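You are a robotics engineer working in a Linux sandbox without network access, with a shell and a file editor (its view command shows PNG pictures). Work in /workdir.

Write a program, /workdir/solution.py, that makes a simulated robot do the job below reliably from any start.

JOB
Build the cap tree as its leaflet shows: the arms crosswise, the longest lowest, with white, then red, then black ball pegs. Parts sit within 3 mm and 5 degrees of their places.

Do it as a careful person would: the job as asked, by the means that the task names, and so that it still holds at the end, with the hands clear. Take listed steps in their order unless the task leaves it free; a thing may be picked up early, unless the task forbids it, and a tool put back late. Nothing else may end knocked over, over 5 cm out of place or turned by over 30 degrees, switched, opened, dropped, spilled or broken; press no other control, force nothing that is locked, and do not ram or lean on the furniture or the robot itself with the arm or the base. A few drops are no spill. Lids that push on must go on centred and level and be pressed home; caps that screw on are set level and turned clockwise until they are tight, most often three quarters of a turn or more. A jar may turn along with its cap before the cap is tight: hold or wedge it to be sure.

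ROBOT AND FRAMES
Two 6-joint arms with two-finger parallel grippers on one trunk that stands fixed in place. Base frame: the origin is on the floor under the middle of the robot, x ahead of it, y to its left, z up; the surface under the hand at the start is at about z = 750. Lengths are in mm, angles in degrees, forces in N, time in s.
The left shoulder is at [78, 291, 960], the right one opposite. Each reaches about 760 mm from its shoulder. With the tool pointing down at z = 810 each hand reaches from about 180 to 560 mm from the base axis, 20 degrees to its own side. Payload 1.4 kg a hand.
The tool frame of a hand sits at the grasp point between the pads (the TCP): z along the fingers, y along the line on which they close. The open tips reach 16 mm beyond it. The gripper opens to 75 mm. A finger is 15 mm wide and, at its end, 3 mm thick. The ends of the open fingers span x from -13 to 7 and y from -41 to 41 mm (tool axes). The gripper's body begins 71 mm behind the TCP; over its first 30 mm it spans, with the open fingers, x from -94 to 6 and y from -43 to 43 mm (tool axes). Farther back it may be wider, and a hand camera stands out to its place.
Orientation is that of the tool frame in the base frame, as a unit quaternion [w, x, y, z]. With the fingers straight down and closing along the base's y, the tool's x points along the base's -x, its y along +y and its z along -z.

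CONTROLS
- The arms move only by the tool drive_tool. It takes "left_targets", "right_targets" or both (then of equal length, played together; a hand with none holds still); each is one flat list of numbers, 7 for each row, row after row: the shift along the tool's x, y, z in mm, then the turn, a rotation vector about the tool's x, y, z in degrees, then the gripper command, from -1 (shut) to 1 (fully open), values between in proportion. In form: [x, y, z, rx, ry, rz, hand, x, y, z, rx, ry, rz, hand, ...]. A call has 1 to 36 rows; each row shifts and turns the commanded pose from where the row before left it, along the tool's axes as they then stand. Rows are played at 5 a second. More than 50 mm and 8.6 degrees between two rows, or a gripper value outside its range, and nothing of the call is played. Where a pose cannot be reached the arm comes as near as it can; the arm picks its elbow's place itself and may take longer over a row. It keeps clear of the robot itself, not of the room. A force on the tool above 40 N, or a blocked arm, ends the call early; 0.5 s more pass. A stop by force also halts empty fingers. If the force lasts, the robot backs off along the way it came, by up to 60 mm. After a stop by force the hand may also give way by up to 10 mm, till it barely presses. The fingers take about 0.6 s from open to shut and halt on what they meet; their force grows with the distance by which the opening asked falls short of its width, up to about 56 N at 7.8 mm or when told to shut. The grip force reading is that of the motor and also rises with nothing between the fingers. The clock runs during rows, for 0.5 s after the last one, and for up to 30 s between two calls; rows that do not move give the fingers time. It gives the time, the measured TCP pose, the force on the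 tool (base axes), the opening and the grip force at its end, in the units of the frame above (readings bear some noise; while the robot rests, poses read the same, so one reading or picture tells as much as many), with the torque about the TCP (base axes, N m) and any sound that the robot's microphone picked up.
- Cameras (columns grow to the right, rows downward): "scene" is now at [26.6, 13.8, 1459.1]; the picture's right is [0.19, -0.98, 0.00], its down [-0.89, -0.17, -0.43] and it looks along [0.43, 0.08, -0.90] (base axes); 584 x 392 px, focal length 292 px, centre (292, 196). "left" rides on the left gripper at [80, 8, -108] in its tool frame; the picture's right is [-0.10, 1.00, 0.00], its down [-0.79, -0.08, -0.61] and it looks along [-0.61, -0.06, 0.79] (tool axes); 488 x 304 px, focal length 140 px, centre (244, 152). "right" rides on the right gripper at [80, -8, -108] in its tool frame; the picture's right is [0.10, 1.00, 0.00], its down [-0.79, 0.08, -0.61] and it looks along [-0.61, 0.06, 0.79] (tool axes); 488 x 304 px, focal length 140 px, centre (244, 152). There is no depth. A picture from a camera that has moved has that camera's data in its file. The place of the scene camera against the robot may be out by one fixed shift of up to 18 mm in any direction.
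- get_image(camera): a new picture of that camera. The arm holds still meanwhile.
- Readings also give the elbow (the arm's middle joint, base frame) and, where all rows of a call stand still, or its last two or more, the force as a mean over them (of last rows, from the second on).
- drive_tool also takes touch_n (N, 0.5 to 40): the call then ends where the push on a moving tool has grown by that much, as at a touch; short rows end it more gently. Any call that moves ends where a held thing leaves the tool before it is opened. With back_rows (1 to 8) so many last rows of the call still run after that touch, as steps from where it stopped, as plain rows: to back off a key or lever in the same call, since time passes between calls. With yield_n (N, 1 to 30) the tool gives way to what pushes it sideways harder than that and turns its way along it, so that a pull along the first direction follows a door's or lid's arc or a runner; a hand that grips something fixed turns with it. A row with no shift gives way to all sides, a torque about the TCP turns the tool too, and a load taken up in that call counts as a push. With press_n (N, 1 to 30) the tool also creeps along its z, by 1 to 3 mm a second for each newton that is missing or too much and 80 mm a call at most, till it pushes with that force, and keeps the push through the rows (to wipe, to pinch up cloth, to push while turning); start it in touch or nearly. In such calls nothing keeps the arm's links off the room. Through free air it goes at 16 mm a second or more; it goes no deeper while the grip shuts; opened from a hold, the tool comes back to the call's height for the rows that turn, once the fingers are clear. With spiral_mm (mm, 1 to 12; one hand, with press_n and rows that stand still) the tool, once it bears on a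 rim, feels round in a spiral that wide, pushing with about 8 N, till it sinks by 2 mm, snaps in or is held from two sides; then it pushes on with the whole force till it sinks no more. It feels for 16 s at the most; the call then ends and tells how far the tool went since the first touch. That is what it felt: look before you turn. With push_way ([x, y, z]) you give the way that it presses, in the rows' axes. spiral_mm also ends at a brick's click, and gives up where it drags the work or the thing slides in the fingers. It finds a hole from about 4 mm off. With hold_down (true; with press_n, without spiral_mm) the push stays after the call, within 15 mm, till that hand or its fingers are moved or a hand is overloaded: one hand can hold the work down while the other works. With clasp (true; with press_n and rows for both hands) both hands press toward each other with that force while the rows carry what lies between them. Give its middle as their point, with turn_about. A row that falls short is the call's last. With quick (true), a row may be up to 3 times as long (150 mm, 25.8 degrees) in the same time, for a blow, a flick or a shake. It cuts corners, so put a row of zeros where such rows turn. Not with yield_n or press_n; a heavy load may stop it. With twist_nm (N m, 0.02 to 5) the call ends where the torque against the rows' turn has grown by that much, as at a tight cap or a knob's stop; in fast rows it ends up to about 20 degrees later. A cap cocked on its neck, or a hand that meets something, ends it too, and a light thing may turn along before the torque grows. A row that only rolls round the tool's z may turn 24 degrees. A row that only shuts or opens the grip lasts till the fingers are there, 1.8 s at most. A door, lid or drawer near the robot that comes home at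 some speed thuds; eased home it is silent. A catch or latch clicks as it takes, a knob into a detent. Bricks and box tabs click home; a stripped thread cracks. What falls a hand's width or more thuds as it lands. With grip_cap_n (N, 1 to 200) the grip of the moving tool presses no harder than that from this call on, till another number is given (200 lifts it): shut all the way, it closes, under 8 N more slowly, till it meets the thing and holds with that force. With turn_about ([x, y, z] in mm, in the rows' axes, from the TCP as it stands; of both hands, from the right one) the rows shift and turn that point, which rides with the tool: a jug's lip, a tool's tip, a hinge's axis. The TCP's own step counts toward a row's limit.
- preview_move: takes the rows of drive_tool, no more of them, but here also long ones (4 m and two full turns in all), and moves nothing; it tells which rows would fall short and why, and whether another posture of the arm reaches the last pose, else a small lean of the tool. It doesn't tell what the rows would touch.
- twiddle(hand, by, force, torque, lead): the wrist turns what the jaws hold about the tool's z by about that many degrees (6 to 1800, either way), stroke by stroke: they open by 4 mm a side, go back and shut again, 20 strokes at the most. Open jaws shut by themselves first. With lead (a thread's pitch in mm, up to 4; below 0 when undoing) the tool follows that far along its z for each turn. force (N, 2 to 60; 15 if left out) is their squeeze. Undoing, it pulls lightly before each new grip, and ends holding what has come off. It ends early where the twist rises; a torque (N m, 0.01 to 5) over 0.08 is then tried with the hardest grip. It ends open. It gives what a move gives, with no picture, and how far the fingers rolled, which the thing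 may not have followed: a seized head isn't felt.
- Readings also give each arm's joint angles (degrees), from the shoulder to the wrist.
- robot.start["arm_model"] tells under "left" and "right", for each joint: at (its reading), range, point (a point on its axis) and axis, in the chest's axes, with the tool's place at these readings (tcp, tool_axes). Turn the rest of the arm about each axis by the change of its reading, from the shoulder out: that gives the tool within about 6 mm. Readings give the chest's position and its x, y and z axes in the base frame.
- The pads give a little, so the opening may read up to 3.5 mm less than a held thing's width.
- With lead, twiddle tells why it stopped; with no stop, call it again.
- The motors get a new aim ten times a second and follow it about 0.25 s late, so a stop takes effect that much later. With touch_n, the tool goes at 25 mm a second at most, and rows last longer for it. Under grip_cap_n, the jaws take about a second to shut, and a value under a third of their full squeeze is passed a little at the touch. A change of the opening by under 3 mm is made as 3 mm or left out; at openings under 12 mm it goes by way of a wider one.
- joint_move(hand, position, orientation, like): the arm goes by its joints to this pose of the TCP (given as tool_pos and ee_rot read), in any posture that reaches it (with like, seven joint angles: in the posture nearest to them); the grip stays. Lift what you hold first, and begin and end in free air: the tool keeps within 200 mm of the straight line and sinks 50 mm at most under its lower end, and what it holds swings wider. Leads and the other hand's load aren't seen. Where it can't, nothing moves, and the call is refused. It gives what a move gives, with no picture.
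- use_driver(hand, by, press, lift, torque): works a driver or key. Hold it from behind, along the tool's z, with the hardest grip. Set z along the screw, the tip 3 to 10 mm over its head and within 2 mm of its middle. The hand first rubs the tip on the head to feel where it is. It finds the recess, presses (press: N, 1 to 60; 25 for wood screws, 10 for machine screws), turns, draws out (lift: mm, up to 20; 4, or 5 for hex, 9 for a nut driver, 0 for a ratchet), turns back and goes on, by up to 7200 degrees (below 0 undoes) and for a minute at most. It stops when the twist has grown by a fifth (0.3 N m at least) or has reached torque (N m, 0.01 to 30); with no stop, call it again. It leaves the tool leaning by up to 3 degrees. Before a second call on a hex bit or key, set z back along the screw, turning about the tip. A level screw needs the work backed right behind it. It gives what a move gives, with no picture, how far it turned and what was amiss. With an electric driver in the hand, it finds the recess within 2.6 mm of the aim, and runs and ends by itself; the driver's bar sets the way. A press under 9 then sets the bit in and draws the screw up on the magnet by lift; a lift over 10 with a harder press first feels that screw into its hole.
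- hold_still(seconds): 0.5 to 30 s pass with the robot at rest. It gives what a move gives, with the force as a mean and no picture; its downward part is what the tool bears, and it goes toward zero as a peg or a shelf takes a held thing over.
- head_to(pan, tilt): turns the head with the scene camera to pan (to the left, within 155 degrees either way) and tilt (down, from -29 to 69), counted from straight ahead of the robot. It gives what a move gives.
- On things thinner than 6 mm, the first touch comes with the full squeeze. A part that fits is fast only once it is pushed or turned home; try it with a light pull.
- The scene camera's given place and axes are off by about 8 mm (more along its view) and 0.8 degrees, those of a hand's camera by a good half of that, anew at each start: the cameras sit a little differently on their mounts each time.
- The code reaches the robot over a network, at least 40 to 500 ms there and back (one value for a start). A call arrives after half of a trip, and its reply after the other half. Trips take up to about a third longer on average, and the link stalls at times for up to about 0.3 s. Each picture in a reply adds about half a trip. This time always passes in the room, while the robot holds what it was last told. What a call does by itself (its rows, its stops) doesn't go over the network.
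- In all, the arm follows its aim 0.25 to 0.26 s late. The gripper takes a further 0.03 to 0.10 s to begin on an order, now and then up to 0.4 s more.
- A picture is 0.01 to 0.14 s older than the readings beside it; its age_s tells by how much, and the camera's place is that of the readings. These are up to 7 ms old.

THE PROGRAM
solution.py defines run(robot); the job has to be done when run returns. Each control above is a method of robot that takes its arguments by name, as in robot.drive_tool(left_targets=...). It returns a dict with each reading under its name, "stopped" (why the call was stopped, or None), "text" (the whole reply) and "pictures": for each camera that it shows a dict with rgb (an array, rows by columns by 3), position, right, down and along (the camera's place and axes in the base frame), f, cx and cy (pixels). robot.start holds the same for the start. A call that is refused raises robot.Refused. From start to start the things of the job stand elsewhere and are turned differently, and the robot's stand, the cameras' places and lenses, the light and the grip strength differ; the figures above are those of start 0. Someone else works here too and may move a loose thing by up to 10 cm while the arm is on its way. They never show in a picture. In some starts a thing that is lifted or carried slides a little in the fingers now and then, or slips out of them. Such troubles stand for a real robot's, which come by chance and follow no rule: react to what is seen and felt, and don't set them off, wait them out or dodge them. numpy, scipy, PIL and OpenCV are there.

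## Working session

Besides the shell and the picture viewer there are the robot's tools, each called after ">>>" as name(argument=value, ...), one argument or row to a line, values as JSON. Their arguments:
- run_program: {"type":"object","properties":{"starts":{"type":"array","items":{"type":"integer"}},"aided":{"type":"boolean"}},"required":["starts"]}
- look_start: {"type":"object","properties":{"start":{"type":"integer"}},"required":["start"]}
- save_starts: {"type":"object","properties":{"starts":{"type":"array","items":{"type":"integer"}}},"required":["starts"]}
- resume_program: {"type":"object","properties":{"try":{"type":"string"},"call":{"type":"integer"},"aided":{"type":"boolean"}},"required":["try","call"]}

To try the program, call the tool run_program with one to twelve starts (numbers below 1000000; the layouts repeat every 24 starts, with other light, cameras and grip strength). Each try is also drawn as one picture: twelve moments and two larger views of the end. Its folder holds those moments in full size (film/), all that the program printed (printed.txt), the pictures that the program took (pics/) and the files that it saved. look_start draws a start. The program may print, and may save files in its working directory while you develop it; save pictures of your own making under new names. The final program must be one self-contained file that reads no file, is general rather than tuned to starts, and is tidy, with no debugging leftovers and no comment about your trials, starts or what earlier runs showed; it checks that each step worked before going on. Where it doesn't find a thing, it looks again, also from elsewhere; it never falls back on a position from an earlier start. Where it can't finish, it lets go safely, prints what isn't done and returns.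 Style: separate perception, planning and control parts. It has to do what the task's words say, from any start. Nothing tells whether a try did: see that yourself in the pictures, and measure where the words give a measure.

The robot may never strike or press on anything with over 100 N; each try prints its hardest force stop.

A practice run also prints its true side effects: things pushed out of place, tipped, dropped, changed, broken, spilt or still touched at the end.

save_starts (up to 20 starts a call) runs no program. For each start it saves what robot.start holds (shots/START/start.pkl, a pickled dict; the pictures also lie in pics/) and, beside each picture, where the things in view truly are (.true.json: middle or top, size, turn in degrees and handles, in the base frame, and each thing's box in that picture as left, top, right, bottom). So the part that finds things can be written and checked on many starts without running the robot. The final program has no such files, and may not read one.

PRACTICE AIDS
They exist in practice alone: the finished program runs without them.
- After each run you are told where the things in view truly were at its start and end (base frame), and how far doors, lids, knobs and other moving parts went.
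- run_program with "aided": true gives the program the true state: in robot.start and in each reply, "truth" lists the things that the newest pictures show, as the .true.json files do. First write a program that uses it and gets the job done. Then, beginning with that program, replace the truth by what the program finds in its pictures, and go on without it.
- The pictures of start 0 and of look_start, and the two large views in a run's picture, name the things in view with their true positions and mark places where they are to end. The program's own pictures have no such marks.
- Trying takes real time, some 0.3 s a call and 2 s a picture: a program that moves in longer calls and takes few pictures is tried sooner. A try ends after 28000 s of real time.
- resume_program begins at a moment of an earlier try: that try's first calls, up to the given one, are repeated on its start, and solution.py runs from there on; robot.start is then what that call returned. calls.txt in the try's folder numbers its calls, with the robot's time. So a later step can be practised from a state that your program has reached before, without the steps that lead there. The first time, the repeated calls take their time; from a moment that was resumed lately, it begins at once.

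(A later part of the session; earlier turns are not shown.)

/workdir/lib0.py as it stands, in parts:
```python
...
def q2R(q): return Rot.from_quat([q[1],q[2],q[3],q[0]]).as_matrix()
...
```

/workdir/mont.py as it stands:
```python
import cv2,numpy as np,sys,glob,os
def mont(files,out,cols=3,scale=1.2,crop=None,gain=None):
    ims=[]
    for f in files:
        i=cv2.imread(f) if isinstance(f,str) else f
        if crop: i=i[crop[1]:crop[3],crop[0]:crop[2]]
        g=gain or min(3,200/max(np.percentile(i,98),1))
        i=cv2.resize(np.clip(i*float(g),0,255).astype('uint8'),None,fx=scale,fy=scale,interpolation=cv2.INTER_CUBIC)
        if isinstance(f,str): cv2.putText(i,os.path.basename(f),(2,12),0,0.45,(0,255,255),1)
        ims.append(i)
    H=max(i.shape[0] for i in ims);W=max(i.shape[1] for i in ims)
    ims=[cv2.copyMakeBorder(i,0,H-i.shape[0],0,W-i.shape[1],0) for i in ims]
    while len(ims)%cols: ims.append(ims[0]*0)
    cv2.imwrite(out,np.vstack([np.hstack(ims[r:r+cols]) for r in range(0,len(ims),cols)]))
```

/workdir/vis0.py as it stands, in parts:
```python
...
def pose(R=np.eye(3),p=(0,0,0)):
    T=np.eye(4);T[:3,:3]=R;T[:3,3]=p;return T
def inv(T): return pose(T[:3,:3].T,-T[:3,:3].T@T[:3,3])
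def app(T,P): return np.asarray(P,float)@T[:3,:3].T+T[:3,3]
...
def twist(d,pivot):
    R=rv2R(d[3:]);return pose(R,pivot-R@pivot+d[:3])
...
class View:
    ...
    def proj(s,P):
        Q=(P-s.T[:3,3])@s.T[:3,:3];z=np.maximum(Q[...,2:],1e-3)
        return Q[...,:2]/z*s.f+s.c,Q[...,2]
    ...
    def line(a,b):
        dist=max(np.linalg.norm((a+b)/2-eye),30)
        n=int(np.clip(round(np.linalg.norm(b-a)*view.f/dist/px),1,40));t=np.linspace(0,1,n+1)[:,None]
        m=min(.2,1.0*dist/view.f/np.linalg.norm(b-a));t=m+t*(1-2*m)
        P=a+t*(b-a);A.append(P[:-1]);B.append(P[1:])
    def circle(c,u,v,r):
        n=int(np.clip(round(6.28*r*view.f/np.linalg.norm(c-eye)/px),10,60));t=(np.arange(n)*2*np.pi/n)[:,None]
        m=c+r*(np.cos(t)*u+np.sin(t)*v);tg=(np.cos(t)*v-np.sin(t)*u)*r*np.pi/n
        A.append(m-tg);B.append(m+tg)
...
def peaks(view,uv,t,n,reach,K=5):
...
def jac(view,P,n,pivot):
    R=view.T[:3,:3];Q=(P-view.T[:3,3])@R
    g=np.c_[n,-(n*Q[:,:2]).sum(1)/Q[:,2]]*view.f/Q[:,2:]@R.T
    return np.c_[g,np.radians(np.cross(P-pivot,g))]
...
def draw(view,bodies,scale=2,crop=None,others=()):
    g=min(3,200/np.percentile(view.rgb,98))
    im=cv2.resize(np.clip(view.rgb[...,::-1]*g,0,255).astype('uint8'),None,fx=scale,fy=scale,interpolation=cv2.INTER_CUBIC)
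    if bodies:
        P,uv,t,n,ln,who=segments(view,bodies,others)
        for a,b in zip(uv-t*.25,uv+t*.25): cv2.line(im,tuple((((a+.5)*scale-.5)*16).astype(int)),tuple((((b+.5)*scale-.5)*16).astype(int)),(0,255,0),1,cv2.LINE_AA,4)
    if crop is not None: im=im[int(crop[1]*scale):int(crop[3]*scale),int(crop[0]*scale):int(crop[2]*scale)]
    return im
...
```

```bash
cd /workdir; head -48 runs/008_start7/out.txt | cut -c1-70 | paste - - ; cat > side.py <<'E'
import pickle
from vis0 import *
from lib0 import q2R
from mont import mont
log=pickle.load(open('runs/008_start7/log.pkl','rb'));ims=[]
for r,p in log[:2]:
    v=View(p['pictures']['right']);T=pose(q2R(r['left_ee_rot']),r['left_tool_pos'])
    # rectify onto a plane through the tool
    a,b=np.meshgrid(np.arange(-140,120,.3),np.arange(-200,40,.3))
    P=np.stack([a,0*a-(0 if len(ims) else 0),b],-1) if len(ims)==0 else np.stack([0*a,a,b],-1)
    uv,_=v.proj(app(T,P));im=cv2.remap(v.rgb[...,::-1].copy(),uv[...,0].astype('f'),uv[...,1].astype('f'),cv2.INTER_CUBIC)
    im=(np.clip((im/255.)**.5*1.1,0,1)*255).astype('uint8')
    for x in range(-140,120,20):
        for z in range(-200,40,20): cv2.circle(im,(int((x+140)/.3),int((z+200)/.3)),4 if x==0==z else 2,(0,0,255) if x==0 or z==0 else (0,255,0),-1)
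    ims.append(im)
mont(ims,'v/a.png',2,1,gain=1)
E
python3 side.py
```

```text
0 2 [2.  0.7 0.3] [-0.2  0.4  0.6] [-1.9, -0.2, -1.4]	0 2 [ 2.3 -0.2  0. ] [0.1 0.2 0.6] [-1.1, 0.2, -0.1]
0 2 [ 1.7  0.  -0.4] [-0.2  0.2  0.2] [-0.9, 1.1, -0.1]	0 2 [ 1.7  0.4 -0.1] [-0.5  0.6  0.1] [-0.9, -0.6, -0.9]
0 -1 [-0.4 -0.2 -0.2] [ 0.1  0.4 -0.1] [1.6, 0.2, 0.8]	0 -1 [-0.8  0.1 -0.4] [ 0.3  0.5 -0.5] [0.6, -0.2, -0.5]
0 -1 [-0.9 -0.2 -0.1] [ 0.4  0.3 -0.6] [1.4, -0.3, 1.0]	0 -1 [-1.   0.2  0.4] [ 0.4  0.5 -0.2] [1.5, -0.1, -0.1]
0 -1 [-1.3 -0.3 -0.3] [ 0.1  0.2 -0.5] [1.5, 0.8, -0.1]	0 -1 [-0.8  0.3  0.5] [0.3 0.5 0. ] [1.0, 0.4, 0.1]
0 0.5 [ 0.   0.  -0.1] [-0.2  0.5 -0.1] [0.8, -0.2, 0.5]	0 0.5 [ 0.3 -0.4 -0.1] [-0.4  0.1 -0.2] [-1.3, 0.9, -0.1]
0 0.5 [0. 0. 0.] [-0.9  0.1 -0.2] [-1.1, -0.4, -0.5]	0 0.5 [1.1 0.  0.1] [-0.3  0.1 -0.1] [-0.6, -0.4, -0.5]
0 0.5 [0.4 0.4 0.2] [-0.4  0.5  0.1] [-1.2, -0.2, -0.5]	0 0.5 [0. 0. 0.] [-0.9  0.5  0.1] [-1.5, 0.2, -1.0]
1 2 [ 0.2  1.4 -0.1] [-0.7 -0.1  0. ] [-0.8, 0.4, -1.3]	1 2 [-0.2  1.7  0. ] [-0.9 -0.4  0. ] [1.0, -0.2, -0.6]
1 2 [0.1 1.9 0.1] [-0.8 -0.5  0.1] [0.6, 0.2, -0.2]	1 2 [0.7 2.1 0. ] [-0.1 -0.4  0.1] [-0.7, -0.6, -0.1]
1 -1 [ 0.  -0.5  0.1] [-0.1  0.1  0.2] [0.5, 0.0, 0.3]	1 -1 [ 0.2 -0.5 -0.2] [0.1 0.6 0. ] [-0.6, 0.4, -1.0]
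1 -1 [-0.2 -1.4  0.2] [-0.1  0.2  0.2] [-0.1, -0.4, -0.8]	1 -1 [ 0.  -0.1  0. ] [-0.1  1.1  0.2] [0.2, 0.4, -0.9]
1 -1 [ 0.1 -0.9 -0.1] [0.  1.2 0.1] [0.1, 0.0, 0.8]	1 -1 [ 0.1 -1.4 -0.2] [ 0.1  0.8 -0.1] [-0.3, 0.0, -0.1]
1 0.5 [0. 0. 0.] [ 0.1  0.3 -0.1] [-0.3, -0.7, -0.2]	1 0.5 [0.1 0.6 0.1] [0.2 0.4 0. ] [-0.3, 0.4, -0.1]
1 0.5 [0.  0.4 0. ] [0.2 0.3 0. ] [-0.3, 0.4, -0.2]	1 0.5 [0. 0. 0.] [ 0.2 -0.2  0. ] [-0.9, 0.2, 0.1]
1 0.5 [0.  0.5 0. ] [ 0.2 -0.2  0. ] [-0.3, -0.8, 0.4]	1 0.5 [0. 0. 0.] [ 0.2 -0.7  0. ] [-0.4, -1.4, 0.5]
2 2 [-0.2  0.3  1.9] [ 0.  -0.4 -0.1] [-1.5, 0.0, -0.7]	2 2 [0.3 0.  2.2] [ 0.3 -0.4  0.1] [0.0, -1.2, -0.4]
2 2 [0.  0.2 1.8] [ 0.3 -0.2 -0.1] [-1.0, -0.3, -1.6]	2 2 [-0.1  0.1  1.9] [ 0.2 -0.1 -0.2] [-2.4, 0.0, -1.1]
2 -1 [ 0.2  0.  -0.5] [ 0.4 -0.1  0.3] [-0.7, 0.1, 0.5]	2 -1 [-0.4  0.1 -0.5] [0.  0.  0.8] [0.0, -0.1, 1.4]
2 -1 [-0.3 -0.1 -1.1] [-0.3 -0.1  0.7] [0.9, 0.1, 0.9]	2 -1 [ 0.  -0.2 -1. ] [-0.3 -0.3  0.7] [0.8, -0.5, 1.2]
2 -1 [-0.3  0.4 -1.6] [-0.6  0.1  0.1] [1.4, -0.6, 0.6]	2 -1 [ 0.5  0.  -0.5] [-0.1  0.1  0.6] [-0.3, -0.6, 0.5]
2 0.5 [-0.1  0.   0.1] [-0.2  0.1  0.2] [0.2, -1.0, 1.0]	2 0.5 [0. 0. 0.] [-0.2  0.1 -0.3] [0.2, -0.6, 0.6]
2 0.5 [ 0.  -0.2  0.4] [-0.2 -0.1 -0.4] [-0.4, -0.7, -0.8]	2 0.5 [0.1 0.  0.5] [-0.1 -0.1 -0.4] [-1.1, -0.3, -1.0]
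2 0.5 [0.1 0.1 0.5] [ 0.   0.  -0.4] [0.3, -0.3, -0.7]	2 0.5 [0. 0. 0.] [ 0.   0.  -0.9] [-0.8, -0.1, -0.6]
```

View /workdir/v/a.png

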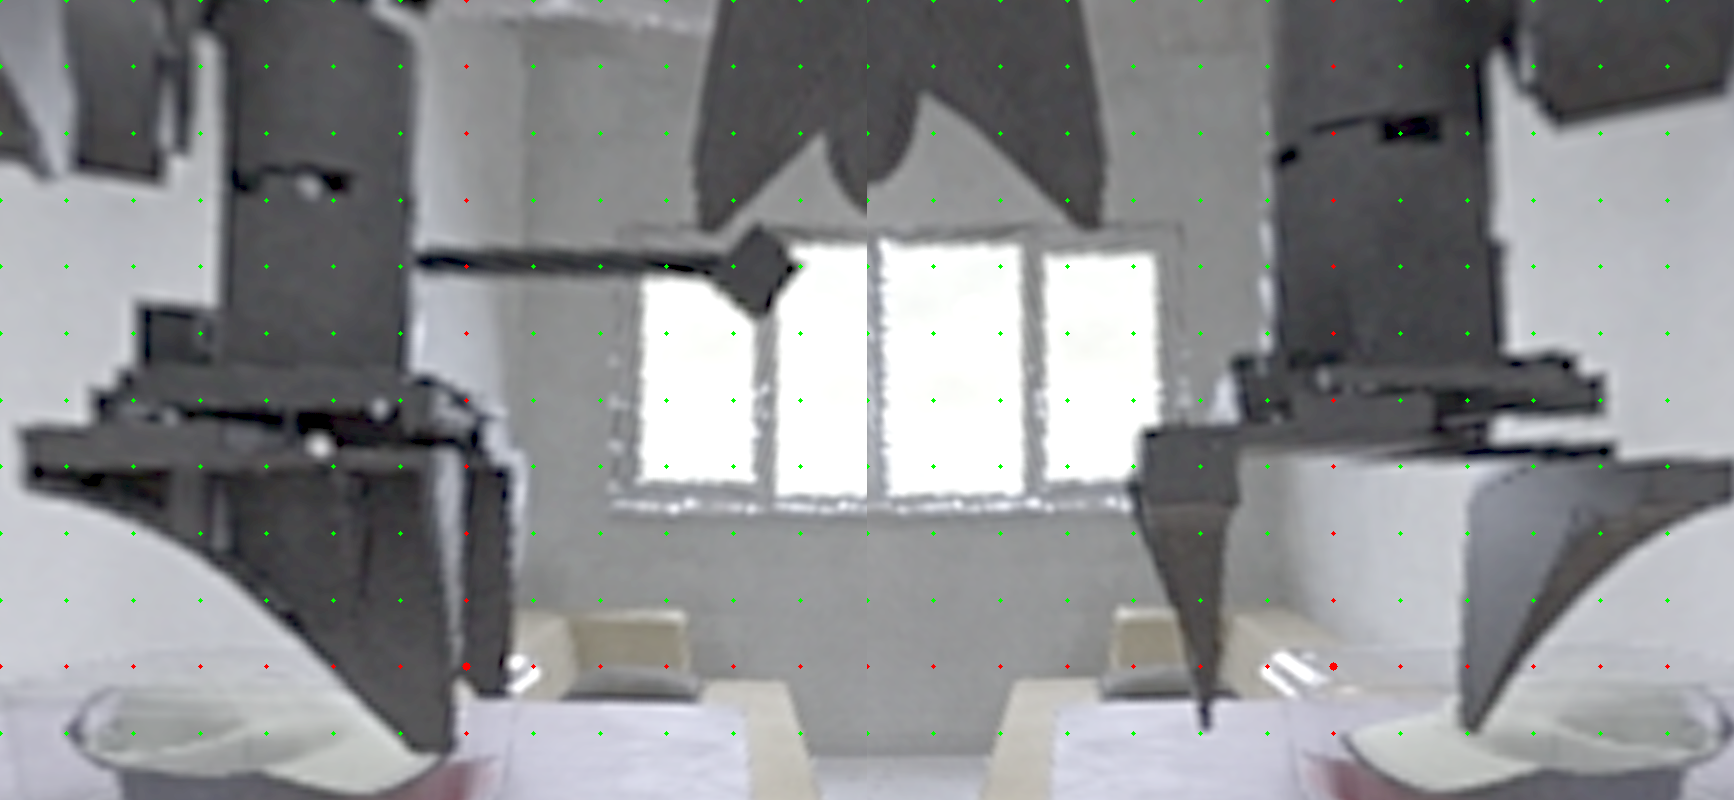

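```bash
cd /workdir; cat > fing.py <<'E'
import pickle
from vis0 import *
from lib0 import q2R
from mont import mont
np.set_printoptions(suppress=True,linewidth=200)
G=[]
def mk(r,pic,h):
    v=View(pic);v.T=inv(pose(q2R(r[h+'_ee_rot']),r[h+'_tool_pos']))@v.T;return v,r[h+'_finger_gap'],h
for i in range(24):
    d=pickle.load(open(f'shots/{i}/start.pkl','rb'))
    for h in ('left','right'): G.append([mk(d,d['pictures'][h],h)])
for h in ('left','right'): print(h,np.mean([g[0][0].T for g in G if g[0][2]==h],0).round(4),G[0][0][0].f)
for run in ('006_start8','006_start9','006_start18'):
    st,log=pickle.load(open(f'runs/{run}/log.pkl','rb'))
    for h in ('left','right'): G.append([mk(r,p['pictures'][h],h) for r,p in log if h in p['pictures']][::6])
log=pickle.load(open('runs/007_start7/log.pkl','rb'))
for h in ('left','right'): G.append([mk(r,p['pictures'][h],h) for r,p in log[:9] if h in p['pictures']])
Z=[16,8,0,-10,-20,-32,-44]
p0=np.r_[[3,5.5,8,11,15,19,23],[-3,-11,-19,-28,-38,-52,-70],6.5,0.]
def segs(p,gap):
    A=[];B=[]
    for s in (1,-1):
        o=np.c_[np.full(7,p[14]),s*(gap/2+p[:7]),Z];i=np.c_[p[7:14],np.full(7,s*(gap/2+p[15])),Z]
        for c in (o,i):
            for a,b in zip(c[:-1],c[1:]): A+=[a,(a+b)/2];B+=[(a+b)/2,b]
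        A.append(np.array([p[14],s*(gap/2),16]));B.append(o[0])
    return np.array(A),np.array(B)
p=p0.copy();M=np.zeros((len(G),6));piv=np.array([80,0,-108.]);pr=np.array([4,4,4,.4,.4,.4])
for it in range(14):
    n_=len(p)+M.size;H=np.diag(np.r_[[1/25]*14,1/.3**2,1.,np.tile(1/pr**2,len(G))]);b=-H@np.r_[p-p0,M.ravel()];Q=[]
    for k,g in enumerate(G):
        for v0,gap,h in g:
            T0=v0.T;v=v0;v.T=twist(M[k],piv)@T0
            A,B=segs(p,gap);P=(A+B)/2;uv=v.proj(P)[0];t=v.proj(B)[0]-v.proj(A)[0];n=np.c_[-t[:,1],t[:,0]];n/=np.linalg.norm(n,axis=1)[:,None]
            pos,st=peaks(v,uv,t,n,9 if it<4 else 3,1);pos=pos[:,0];st=st[:,0]
            J=np.zeros((len(P),n_));J[:,16+6*k:22+6*k]=-jac(v,P,n,piv)
            for j in range(16):
                q=p.copy();q[j]+=.1;a,c=segs(q,gap);J[:,j]=((v.proj((a+c)/2)[0]-uv)*n).sum(1)*10
            sig=max(.5,5*.6**it);w=st**2/(st**2+.1**2)/(1+(pos/sig)**2)/.5**2/len(g)**.5
            H+=J.T*w@J;b+=J.T@(w*pos);v.T=T0;Q.append(np.median(abs(pos)))
    d=np.linalg.solve(H,b);p+=d[:16];M+=d[16:].reshape(-1,6)
print(p.round(1),np.median(Q),max(Q));print('mean',M[:48].mean(0).round(2),'std',M[:48].std(0).round(2),M[:48:2].mean(0).round(1),M[1:48:2].mean(0).round(1));print(M[48:].round(1))
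ims=[]
for k,j in ((0,0),(5,0),(9,0),(-2,1),(-2,3),(-1,2)):
    v,gap,h=G[k][j];v.T=twist(M[k],piv)@v.T;im=draw(v,[],4);A,B=segs(p,gap)
    for a,b in zip(v.proj(A*.8+B*.2)[0],v.proj(A*.2+B*.8)[0]): cv2.line(im,tuple(((a+.5)*4).astype(int)),tuple(((b+.5)*4).astype(int)),(0,255,0))
    ims.append(im[480:840,680:1280])
mont(ims,'v/a.png',3,1,gain=1)
E
python3 fing.py
```

```text
left [[  -0.0972   -0.7871   -0.6092   79.7603]
 [   0.9953   -0.0772   -0.0592    7.9688]
 [  -0.0004   -0.612     0.7908 -108.4301]
 [   0.        0.        0.        1.    ]] 139.5
right [[   0.0975   -0.7872   -0.609    79.8163]
 [   0.9952    0.0772    0.0595   -7.734 ]
 [   0.0002   -0.6119    0.791  -107.2778]
 [   0.        0.        0.        1.    ]] 139.5
[  2.6   4.1   5.5   7.2  11.3  16.4  21.4 -10.3 -17.7 -23.4 -29.6 -35.9 -43.8 -52.8   6.4   1.2] 0.1331612654030323 1.6946710497140884
mean [ 0.5   0.46  1.18 -0.05  0.05  0.04] std [3.74 3.13 4.32 0.21 0.17 0.13] [ 0.1  0.   1.7 -0.1  0.   0.1] [ 0.9  0.9  0.6  0.   0.1 -0. ]
[[ 1.  -0.6 -0.5 -0.2  0.3  0.1]
 [ 0.1 -2.3  3.8 -0.2  0.  -0. ]
 [-2.8 -4.8  1.2  0.7  0.2 -0.3]
 [ 2.5  1.2  1.8  0.1 -0.  -0.1]
 [-5.4  3.   4.1 -0.3 -0.2  0.1]
 [-4.7 -5.7  3.3  0.2 -0.2  0. ]
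 [-0.7  1.7 -0.6 -0.2  0.1  0.2]
 [-3.8 -0.5  3.  -0.1 -0.1 -0.3]]
```

View /workdir/v/a.png

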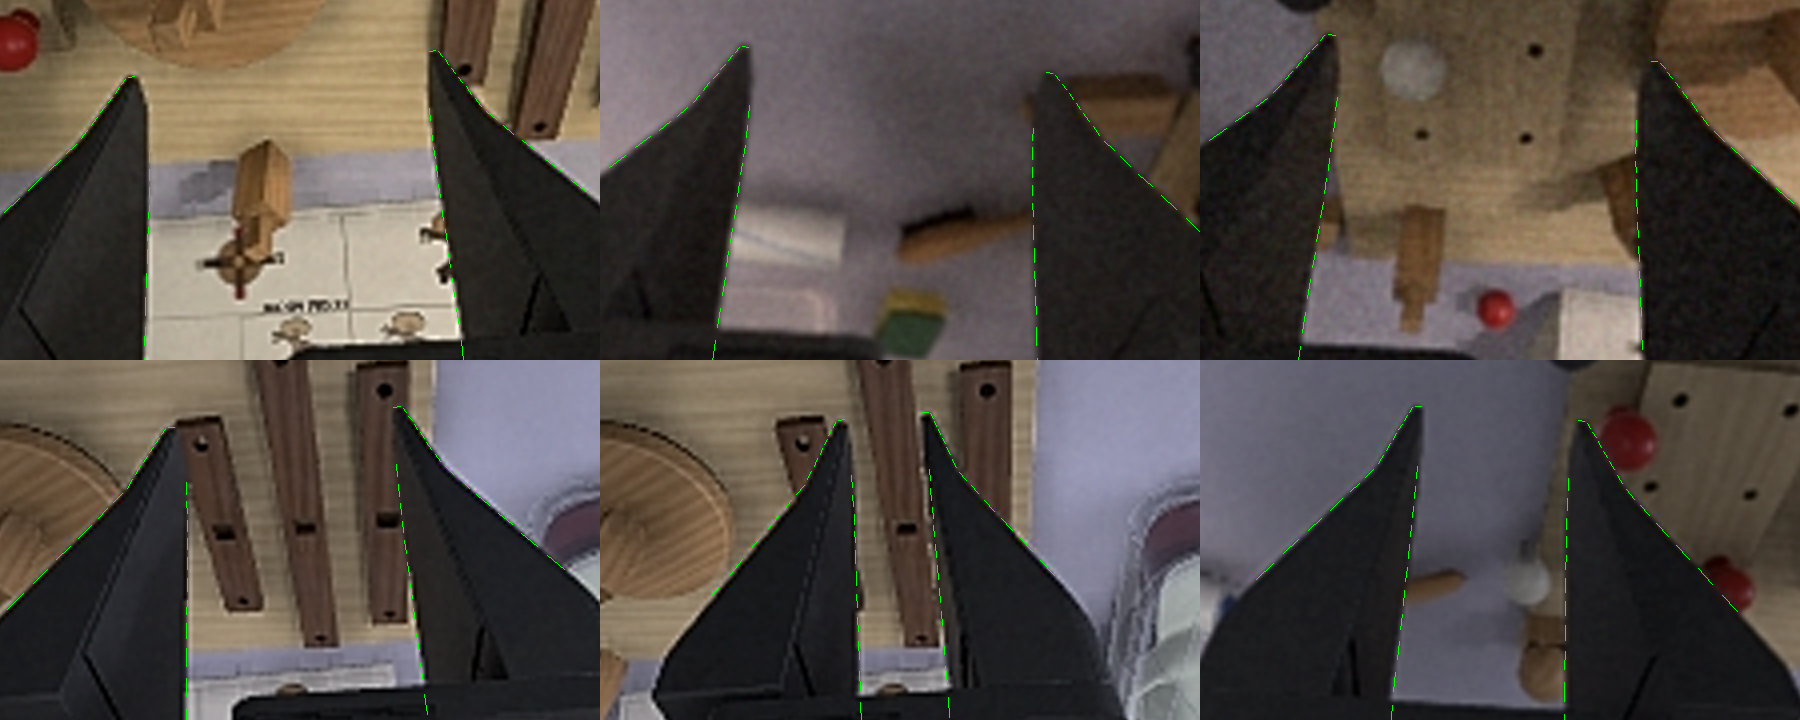

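```bash
mkdir -p /workdir/src /workdir/old; cd /workdir; mv cal?.py dim?.py side.py fing.py old/; cd src
cat > a_geometry.py <<'E'
"""Build the cap tree with two arms.

Parts of the program: geometry and robot model, perception, planning, control, the job.
Lengths are in mm, angles in degrees; a pose is a 4 x 4 matrix in the base frame.
"""
from itertools import combinations, product

import cv2
import numpy as np
from scipy.spatial.transform import Rotation

# =============================================================================
# Geometry
# =============================================================================

X, Y, Z = np.eye(3)
norm = np.linalg.norm


def unit(v):
    return v / max(norm(v), 1e-9)


def pose(R=np.eye(3), p=(0, 0, 0)):
    T = np.eye(4)
    T[:3, :3], T[:3, 3] = R, p
    return T


def inv(T):
    return pose(T[:3, :3].T, -T[:3, :3].T @ T[:3, 3])


def apply(T, points):
    return np.asarray(points, float) @ T[:3, :3].T + T[:3, 3]


def shifted(T, d):
    return pose(T[:3, :3], T[:3, 3] + d)


def rot(vector):
    return cv2.Rodrigues(np.radians(np.asarray(vector, float)))[0]


def rotvec(R):
    return Rotation.from_matrix(R).as_rotvec(degrees=True)


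def angle(a, b):
    return np.degrees(np.arctan2(norm(np.cross(a, b)), np.dot(a, b)))


def turn_onto(a, b):
    """The smallest rotation that takes direction a to direction b."""
    return rot(unit(np.cross(a, b)) * angle(a, b))


def twist(d, pivot):
    """The motion that turns by d[3:] about the pivot and shifts by d[:3]."""
    R = rot(d[3:])
    return pose(R, pivot - R @ pivot + d[:3])


def gap_between(A, B, pivot):
    """The twist about the pivot that takes pose A to pose B."""
    D = B @ inv(A)
    return np.r_[apply(D, pivot) - pivot, rotvec(D[:3, :3])]


def carry_over(lever):
    """Matrix that restates a small twist at a point `lever` away from its pivot."""
    M = np.eye(6)
    M[:3, 3:] = np.radians(np.cross(np.eye(3), lever)).T
    return M


def spread(shift, turn, R=np.eye(3)):
    """Covariance of a twist with these deviations along and about the axes R."""
    A = np.kron(np.eye(2), R)
    return A @ np.diag(np.r_[np.ones(3) * shift, np.ones(3) * turn] ** 2) @ A.T


def box(length, width, z0, z1, x=0.0, y=0.0):
    return "box", np.array([x, y, (z0 + z1) / 2]), np.array([length, width, z1 - z0]) / 2


def cylinder(radius, z0, z1, x=0.0, y=0.0):
    return "cylinder", np.array([x, y, (z0 + z1) / 2]), np.array([radius, radius, (z1 - z0) / 2])


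def ball(radius, z):
    return "ball", np.array([0.0, 0.0, z]), np.full(3, float(radius))


class Shape:
    """A rigid shape of boxes, upright cylinders and balls, with the rims of its holes."""

    def __init__(self, solids, rims=(), centre=None):
        self.solids, self.rims = list(solids), list(rims)
        low = np.min([c - h for _, c, h in solids], 0)
        high = np.max([c + h for _, c, h in solids], 0)
        self.centre = (low + high) / 2 if centre is None else np.array(centre, float)
        self.radius = norm(np.maximum(high - self.centre, self.centre - low))
        self.height = high[2]
        self.skin, self.normals = self._skin(max(7.0, self.radius / 14))

    def distance(self, points):
        """Signed distance of points (in the shape's frame) from the surface."""
        out = np.full(points.shape[:-1], np.inf)
        for kind, c, h in self.solids:
            p = points - c
            if kind == "ball":
                out = np.minimum(out, norm(p, axis=-1) - h[0])
                continue
            if kind == "box":
                q = np.abs(p) - h
            else:
                q = np.stack([np.hypot(p[..., 0], p[..., 1]) - h[0], np.abs(p[..., 2]) - h[2]], -1)
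            out = np.minimum(out, norm(np.maximum(q, 0), axis=-1) + np.minimum(q.max(-1), 0))
        return out

    def blocks(self, points, eye, shrink=0.4):
        """Which of the straight lines from the points to the eye pass through the shape."""
        hit = np.zeros(len(points), bool)
        d = eye - points
        d = np.where(np.abs(d) < 1e-9, 1e-9, d)
        for kind, c, h in self.solids:
            o, h = points - c, h - shrink
            first, last = np.zeros(len(points)), np.ones(len(points))
            n = {"box": 0, "cylinder": 2, "ball": 3}[kind]
            if n < 3:
                a, b = (-h[n:] - o[:, n:]) / d[:, n:], (h[n:] - o[:, n:]) / d[:, n:]
                first = np.maximum(first, np.minimum(a, b).max(1))
                last = np.minimum(last, np.maximum(a, b).min(1))
            if n:
                dd, od = (d[:, :n] ** 2).sum(1), (d[:, :n] * o[:, :n]).sum(1)
                root = np.sqrt(np.maximum(od ** 2 - dd * ((o[:, :n] ** 2).sum(1) - h[0] ** 2), 0))
                first, last = np.maximum(first, (-od - root) / dd), np.minimum(last, (root - od) / dd)
            hit |= first < last
        return hit

    def outline(self, eye, step):
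        """Edges and contours as seen from the eye, as pieces of about `step` radians."""
        pieces = []

        def line(a, b):
            size, length = step * max(norm((a + b) / 2 - eye), 30), norm(b - a)
            margin = min(0.2, size / 6 / length)
            t = np.linspace(margin, 1 - margin, int(np.clip(round(length / size), 1, 40)) + 1)
            points = a + t[:, None] * (b - a)
            pieces.append((points[:-1], points[1:]))

        def circle(c, u, v, r):
            n = int(np.clip(round(2 * np.pi * r / (step * norm(c - eye))), 10, 60))
            t = np.arange(n)[:, None] * 2 * np.pi / n
            middle, half = c + r * (np.cos(t) * u + np.sin(t) * v), (np.cos(t) * v - np.sin(t) * u) * r * np.pi / n
            pieces.append((middle - half, middle + half))

        for kind, c, h in self.solids + self.rims:
            sight = eye - c
            if kind == "box":
                for k in np.flatnonzero(h):
                    u, v, w = np.roll(np.eye(3), -k, 0)
                    for a, b in product({-h @ v, h @ v}, {-h @ w, h @ w}):
                        line(c + a * v + b * w - h[k] * u, c + a * v + b * w + h[k] * u)
            elif kind == "cylinder":
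                for z in {-h[2], h[2]}:
                    circle(c + z * Z, X, Y, h[0])
                if h[2] > 0 and norm(sight[:2]) > h[0]:
                    for side in (1, -1):
                        t = np.arctan2(sight[1], sight[0]) + side * np.arccos(h[0] / norm(sight[:2]))
                        middle = c + h[0] * (np.cos(t) * X + np.sin(t) * Y)
                        line(middle - h[2] * Z, middle + h[2] * Z)
            else:
                w, sine = unit(sight), min(h[0] / norm(sight), 0.99)
                u = unit(np.cross(w, np.eye(3)[np.argmin(np.abs(w))]))
                circle(c + w * h[0] * sine, u, np.cross(w, u), h[0] * np.sqrt(1 - sine ** 2))
        return np.vstack([p[0] for p in pieces]), np.vstack([p[1] for p in pieces])

    def _skin(self, step):
        """Points spread over the surface, with their normals."""
        points, normals = [], []
        for kind, c, h in self.solids:
            cells = [int(max(2, round(2 * x / step))) for x in h]
            for k, side in product(range(3), (1, -1)):
                axes = [[side] if i == k else (np.arange(n) + 0.5) * 2 / n - 1 for i, n in enumerate(cells)]
                p = np.array(list(product(*axes)), float)
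                n = np.tile(side * np.eye(3)[k], (len(p), 1))
                if kind == "ball":
                    p = n = p / norm(p, axis=1)[:, None]
                elif kind == "cylinder":
                    p[:, :2] *= (np.abs(p[:, :2]).max(1) / np.maximum(norm(p[:, :2], axis=1), 1e-9))[:, None]
                    n = n if k == 2 else p * [1, 1, 0]
                points.append(c + p * h)
                normals.append(n)
        points, normals = np.vstack(points), np.vstack(normals)
        outside = self.distance(points + 0.5 * normals) > 0.2
        return points[outside], normals[outside]


# The kit. Every shape has its origin under its middle and z along its axis.
TABLE_Z, BOARD_Z = 750.0, 758.0
TIMBER, ARM_THICK, TENON, TENON_LENGTH, SOCKET = 34.0, 14.0, 16.0, 32.0, 17.0
PIN_LENGTH, HOLE_RADIUS, HOLE_INSET = 13.0, 4.7, 16.0
ARM_LENGTH = {"long arm": 320.0, "medium arm": 260.0, "short arm": 200.0}
RACK_HOLES = [(x, y) for x in (-125.0, -53.0, 19.0) for y in (-165.0, -240.0)]


def arm_shape(length):
    holes = [cylinder(HOLE_RADIUS, ARM_THICK, ARM_THICK, s * (length / 2 - HOLE_INSET)) for s in (1, -1)]
    return Shape([box(length, TIMBER, 0, ARM_THICK)], holes + [box(SOCKET, SOCKET, ARM_THICK, ARM_THICK)])


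SHAPES = {name: arm_shape(length) for name, length in ARM_LENGTH.items()}
SHAPES.update(
    board=Shape([box(350, 620, 0, 8), box(200, 130, 8, 23, -53, -202.5)],
                [cylinder(HOLE_RADIUS, 23, 23, x, y) for x, y in RACK_HOLES]),
    foot=Shape([cylinder(85, 0, 16), box(TIMBER, TIMBER, 16, 90), box(TENON, TENON, 90, 122)]),
    block=Shape([box(TIMBER, TIMBER, 0, 72), box(TENON, TENON, 72, 104)], [box(SOCKET, SOCKET, 0, 0)], (0, 0, 42)),
    peg=Shape([ball(19, 42), cylinder(11, PIN_LENGTH, 27), cylinder(4.2, 0, PIN_LENGTH)], centre=(0, 0, 42)),
    top=Shape([ball(24, 52), box(TIMBER, TIMBER, 0, 32)], [box(SOCKET, SOCKET, 0, 0)], (0, 0, 40)))


class Body:
    """A thing in the room. While a hand holds it, `held` is its pose in that tool's frame."""

    def __init__(self, kind, T, colour=None, shape=None):
        self.kind, self.T, self.colour = kind, T, colour
        self.shape = shape or SHAPES[kind]
        self.name = f"{colour} {kind}" if kind == "peg" else kind
        self.hand = self.held = None
        self.mounted = False

    @property
    def centre(self):
        return apply(self.T, self.shape.centre)

    @property
    def axis(self):
        return self.T[:3, 2]


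E
cat > b_robot.py <<'E'
# =============================================================================
# Robot model
# =============================================================================

SIDE = {"left": 1, "right": -1}
DOWN = np.diag([-1.0, 1.0, -1.0])
JOINT_LOW = np.array([-148.0, -88, 2, -88, 2, -118])
JOINT_HIGH = np.array([173.0, 118, 175, 88, 178, 118])
UPPER_ARM, FOREARM, WRIST_DROP, TOOL_OFFSET = 264.0, np.array([245.0, 0, 60]), 74.0, np.array([-44, 0, -166.3])
FULL_OPENING = 75.0
CAMERA_PLACE = np.array([80.0, 0, -108])
# A finger from its tip backward: z, thickness, and x of its slanting edge (tool frame).
FINGER = np.array([[16, 2.6, -8], [8, 4.1, -16], [0, 5.5, -23], [-10, 7.2, -29.6], [-20, 11.3, -36],
                   [-32, 16.4, -48], [-44, 21.4, -66], [-55, 25, -98], [-71, 25, -98]])
FINGER_BACK = 6.4


def tool_axes(heading, tilt):
    """Tool orientation with the jaws level, leaning by `tilt` from straight down toward `heading`."""
    return rot(heading * Z) @ rot(-tilt * Y) @ DOWN


def spin(axis, degrees):
    """Rotations about a coordinate axis, for an array of angles."""
    c, s = np.cos(np.radians(degrees)), np.sin(np.radians(degrees))
    i, j = (axis + 1) % 3, (axis + 2) % 3
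    R = np.zeros(np.shape(degrees) + (3, 3))
    R[..., axis, axis], R[..., i, i], R[..., j, j], R[..., j, i], R[..., i, j] = 1, c, c, s, -s
    return R


def forward(hand, q):
    """Tool poses, joint places and joint axes for joint angles (..., 6)."""
    s, q = SIDE[hand], np.asarray(q, float)
    p = np.broadcast_to(np.array([60.0, 300 * s, 960]), q.shape[:-1] + (3,))
    R = np.broadcast_to(np.eye(3), q.shape[:-1] + (3, 3))
    places, axes = [], []
    links = [(2, -s, 0, 20 * X), (1, 1, 0, UPPER_ARM * Z), (1, 1, 90, FOREARM), (1, 1, 90, -WRIST_DROP * Z),
             (0, s, 90, 0 * Z), (2, s, 0, TOOL_OFFSET)]
    for k, (axis, sign, zero, link) in enumerate(links):
        places.append(p)
        axes.append(sign * R[..., axis])
        R = R @ spin(axis, sign * (q[..., k] - zero))
        p = p + R @ link
    T = np.zeros(q.shape[:-1] + (4, 4))
    T[..., :3, :3], T[..., :3, 3], T[..., 3, 3] = R @ DOWN, p, 1
    return T, np.stack(places, -2), np.stack(axes, -2)


def joint_margin(q):
    """Degrees left to the nearest joint limit or to the stretched elbow."""
    return np.minimum(np.minimum(q - JOINT_LOW, JOINT_HIGH - q).min(-1), (q[..., 2] - 24) / 2)


def inverse(hand, T):
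    """Joint angles for tool poses (..., 4, 4); `joint_margin` is negative where there are none."""
    s, F = SIDE[hand], T[..., :3, :3] @ DOWN
    w = T[..., :3, 3] - F @ TOOL_OFFSET - [60, 300 * s, 960]
    heading = np.degrees(np.arctan2(w[..., 1], w[..., 0]))
    F = spin(2, -heading) @ F
    pitch = np.arctan2(F[..., 0, 2], F[..., 2, 2])
    lean, roll = np.arcsin(np.clip(-F[..., 1, 2], -1, 1)), np.arctan2(F[..., 1, 0], F[..., 1, 1])
    r = np.hypot(w[..., 0], w[..., 1]) - 20 + WRIST_DROP * np.sin(pitch)
    z = w[..., 2] + WRIST_DROP * np.cos(pitch)
    fore = norm(FOREARM)
    bend = np.arccos(np.clip((r * r + z * z - UPPER_ARM ** 2 - fore ** 2) / (2 * UPPER_ARM * fore), -1, 1))
    shoulder = np.degrees(np.arctan2(r, z) - np.arctan2(fore * np.sin(bend), UPPER_ARM + fore * np.cos(bend)))
    elbow = np.degrees(bend + np.arctan2(FOREARM[2], FOREARM[0]))
    return np.stack([-s * heading, shoulder, elbow, np.degrees(pitch) + 180 - shoulder - elbow,
                     90 + s * np.degrees(lean), s * np.degrees(roll)], -1)


def finger_edges(opening):
    """Pieces of the fingers' contours as the hand's camera sees them (tool frame)."""
    z, thick = FINGER[:7, 0], FINGER[:7, 1]
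    slant = [-10.3, -17.7, -23.4, -29.6, -35.9, -43.8, -52.8]
    starts, ends = [], []
    for s in (1, -1):
        outer = np.c_[np.full(7, FINGER_BACK), s * (opening / 2 + thick), z]
        inner = np.c_[slant, np.full(7, s * (opening / 2 + 1.2)), z]
        for line in (outer, inner):
            middle = (line[:-1] + line[1:]) / 2
            starts += [line[:-1], middle]
            ends += [middle, line[1:]]
        starts.append([[FINGER_BACK, s * opening / 2, z[0]]])
        ends.append(outer[:1])
    return np.vstack(starts), np.vstack(ends)


def gripper_hulls(opening):
    """Convex point sets that cover the gripper (tool frame), for masking it in pictures."""
    hulls = [np.array(list(product((-98, 8), (-55, 55), (-58, -100))), float),
             np.array(list(product((-75, -12), (-32, 32), (-90, -165))), float)]
    for s, k in product((1, -1), range(len(FINGER) - 1)):
        hulls.append(np.array([(x, s * (opening / 2 + y), z) for z, thick, slant in FINGER[k:k + 2]
                               for x, y in ((FINGER_BACK, 0), (FINGER_BACK, thick), (slant, 1), (slant, thick))]))
    return hulls


def gripper_spheres(opening):
    """Spheres (x, y, z, radius) that stand for the gripper and its camera (tool frame)."""
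    spheres = []
    for s, (z, thick, slant) in product((1, -1), FINGER[:-1]):
        r = thick / 2
        for x in np.linspace(FINGER_BACK - r, slant + r, int((FINGER_BACK - slant) / max(8, 2 * r)) + 2):
            spheres.append((x, s * (opening / 2 + r), min(z, FINGER[0, 0] - r), r))
    spheres += [(x, y, -77, 17) for x in (-80, -56, -32, -10) for y in (-36, -12, 12, 36)]
    spheres += [(-44, 0, z, 33) for z in (-105, -135, -165)]
    spheres += [(x, 0, -121, 12) for x in (5, 25, 45, 65)] + [(88, y, -118, 17) for y in (-8, 8)]
    return np.array(spheres, float)


def link_spheres(places, axes):
    """Sphere centres and radii for the wrist and the links, from `forward`'s places and axes."""
    shoulder, elbow, wrist, knuckle = (places[..., k, :] for k in (1, 2, 3, 4))
    across = np.cross(axes[..., 3, :], wrist - knuckle) / WRIST_DROP
    centres = [wrist, knuckle + 55 * across + 0.1 * (wrist - knuckle), (wrist + knuckle) / 2 + 40 * across]
    centres += [elbow + t * (wrist - elbow) for t in (0, 0.25, 0.5, 0.75)]
    centres += [shoulder + t * (elbow - shoulder) for t in (0.33, 0.66)]
    return np.stack(centres, -2), np.array([45.0, 38, 40, 62, 58, 50, 45, 45, 50])


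E
cat > /workdir/build.py <<'E'
import glob,sys,re
"""build.py [extra.py ...]: dev build keeps the DEBUG lines; 'final' strips them."""
src=''.join(open(f).read() for f in sorted(glob.glob('/workdir/src/[a-z]_*.py')))
args=sys.argv[1:]
if args==['final']:
    src=''.join(l for l in src.splitlines(True) if not l.rstrip().endswith('#DBG'))
    open('/workdir/solution.py','w').write(src.rstrip()+'\n')
else:
    src+='\n'+open('/workdir/dbg.py').read()
    open('/workdir/sol.py','w').write(src)
    open('/workdir/solution.py','w').write(src+''.join('\n'+open(f).read() for f in args))
E
cd /workdir; echo > dbg.py; python3 build.py; python3 - <<'E'
from sol import *
import pickle
d=pickle.load(open('shots/0/start.pkl','rb'))
for h in SIDE:
    q=np.delete(d[h+'_joint angles'],2);T,P,A=forward(h,q);print(T[:3,3].round(1),d[h+'_tool_pos'],(inverse(h,T)-q).round(3),A.round(2).tolist(),link_spheres(P,A)[0][:3].round())
q=np.random.default_rng(0).uniform([-60,0,30,-80,10,-110],[60,60,120,80,170,110],(1000,6));print(np.percentile(abs(inverse('left',forward('left',q)[0])-q).max(1),[50,90,99]))
print({k:len(s.skin) for k,s in SHAPES.items()},len(gripper_spheres(75)))
E
```

```text
[ 293.2  158.9 1012.5] [292.9, 158.5, 1012.5] [ 0.  0.  0. -0.  0.  0.] [[-0.0, -0.0, -1.0], [0.45, 0.89, 0.0], [0.45, 0.89, 0.0], [0.45, 0.89, 0.0], [0.89, -0.45, -0.0], [0.0, 0.0, 1.0]] [[ 338.  159. 1253.]
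 [ 387.  134. 1186.]
 [ 373.  141. 1216.]]
[ 307.7 -299.7 1012.1] [307.6, -299.7, 1012.3] [-0. -0.  0. -0.  0. -0.] [[0.0, 0.0, 1.0], [0.0, 1.0, 0.0], [0.0, 1.0, 0.0], [0.0, 1.0, 0.0], [-1.0, 0.0, 0.0], [0.0, 0.01, -1.0]] [[ 352. -301. 1252.]
 [ 407. -301. 1186.]
 [ 392. -301. 1215.]]
[3.55271368e-14 9.27258270e-14 3.60000000e+02]
{'long arm': 292, 'medium arm': 352, 'short arm': 412, 'board': 876, 'foot': 940, 'block': 285, 'peg': 193, 'top': 410} 103
```

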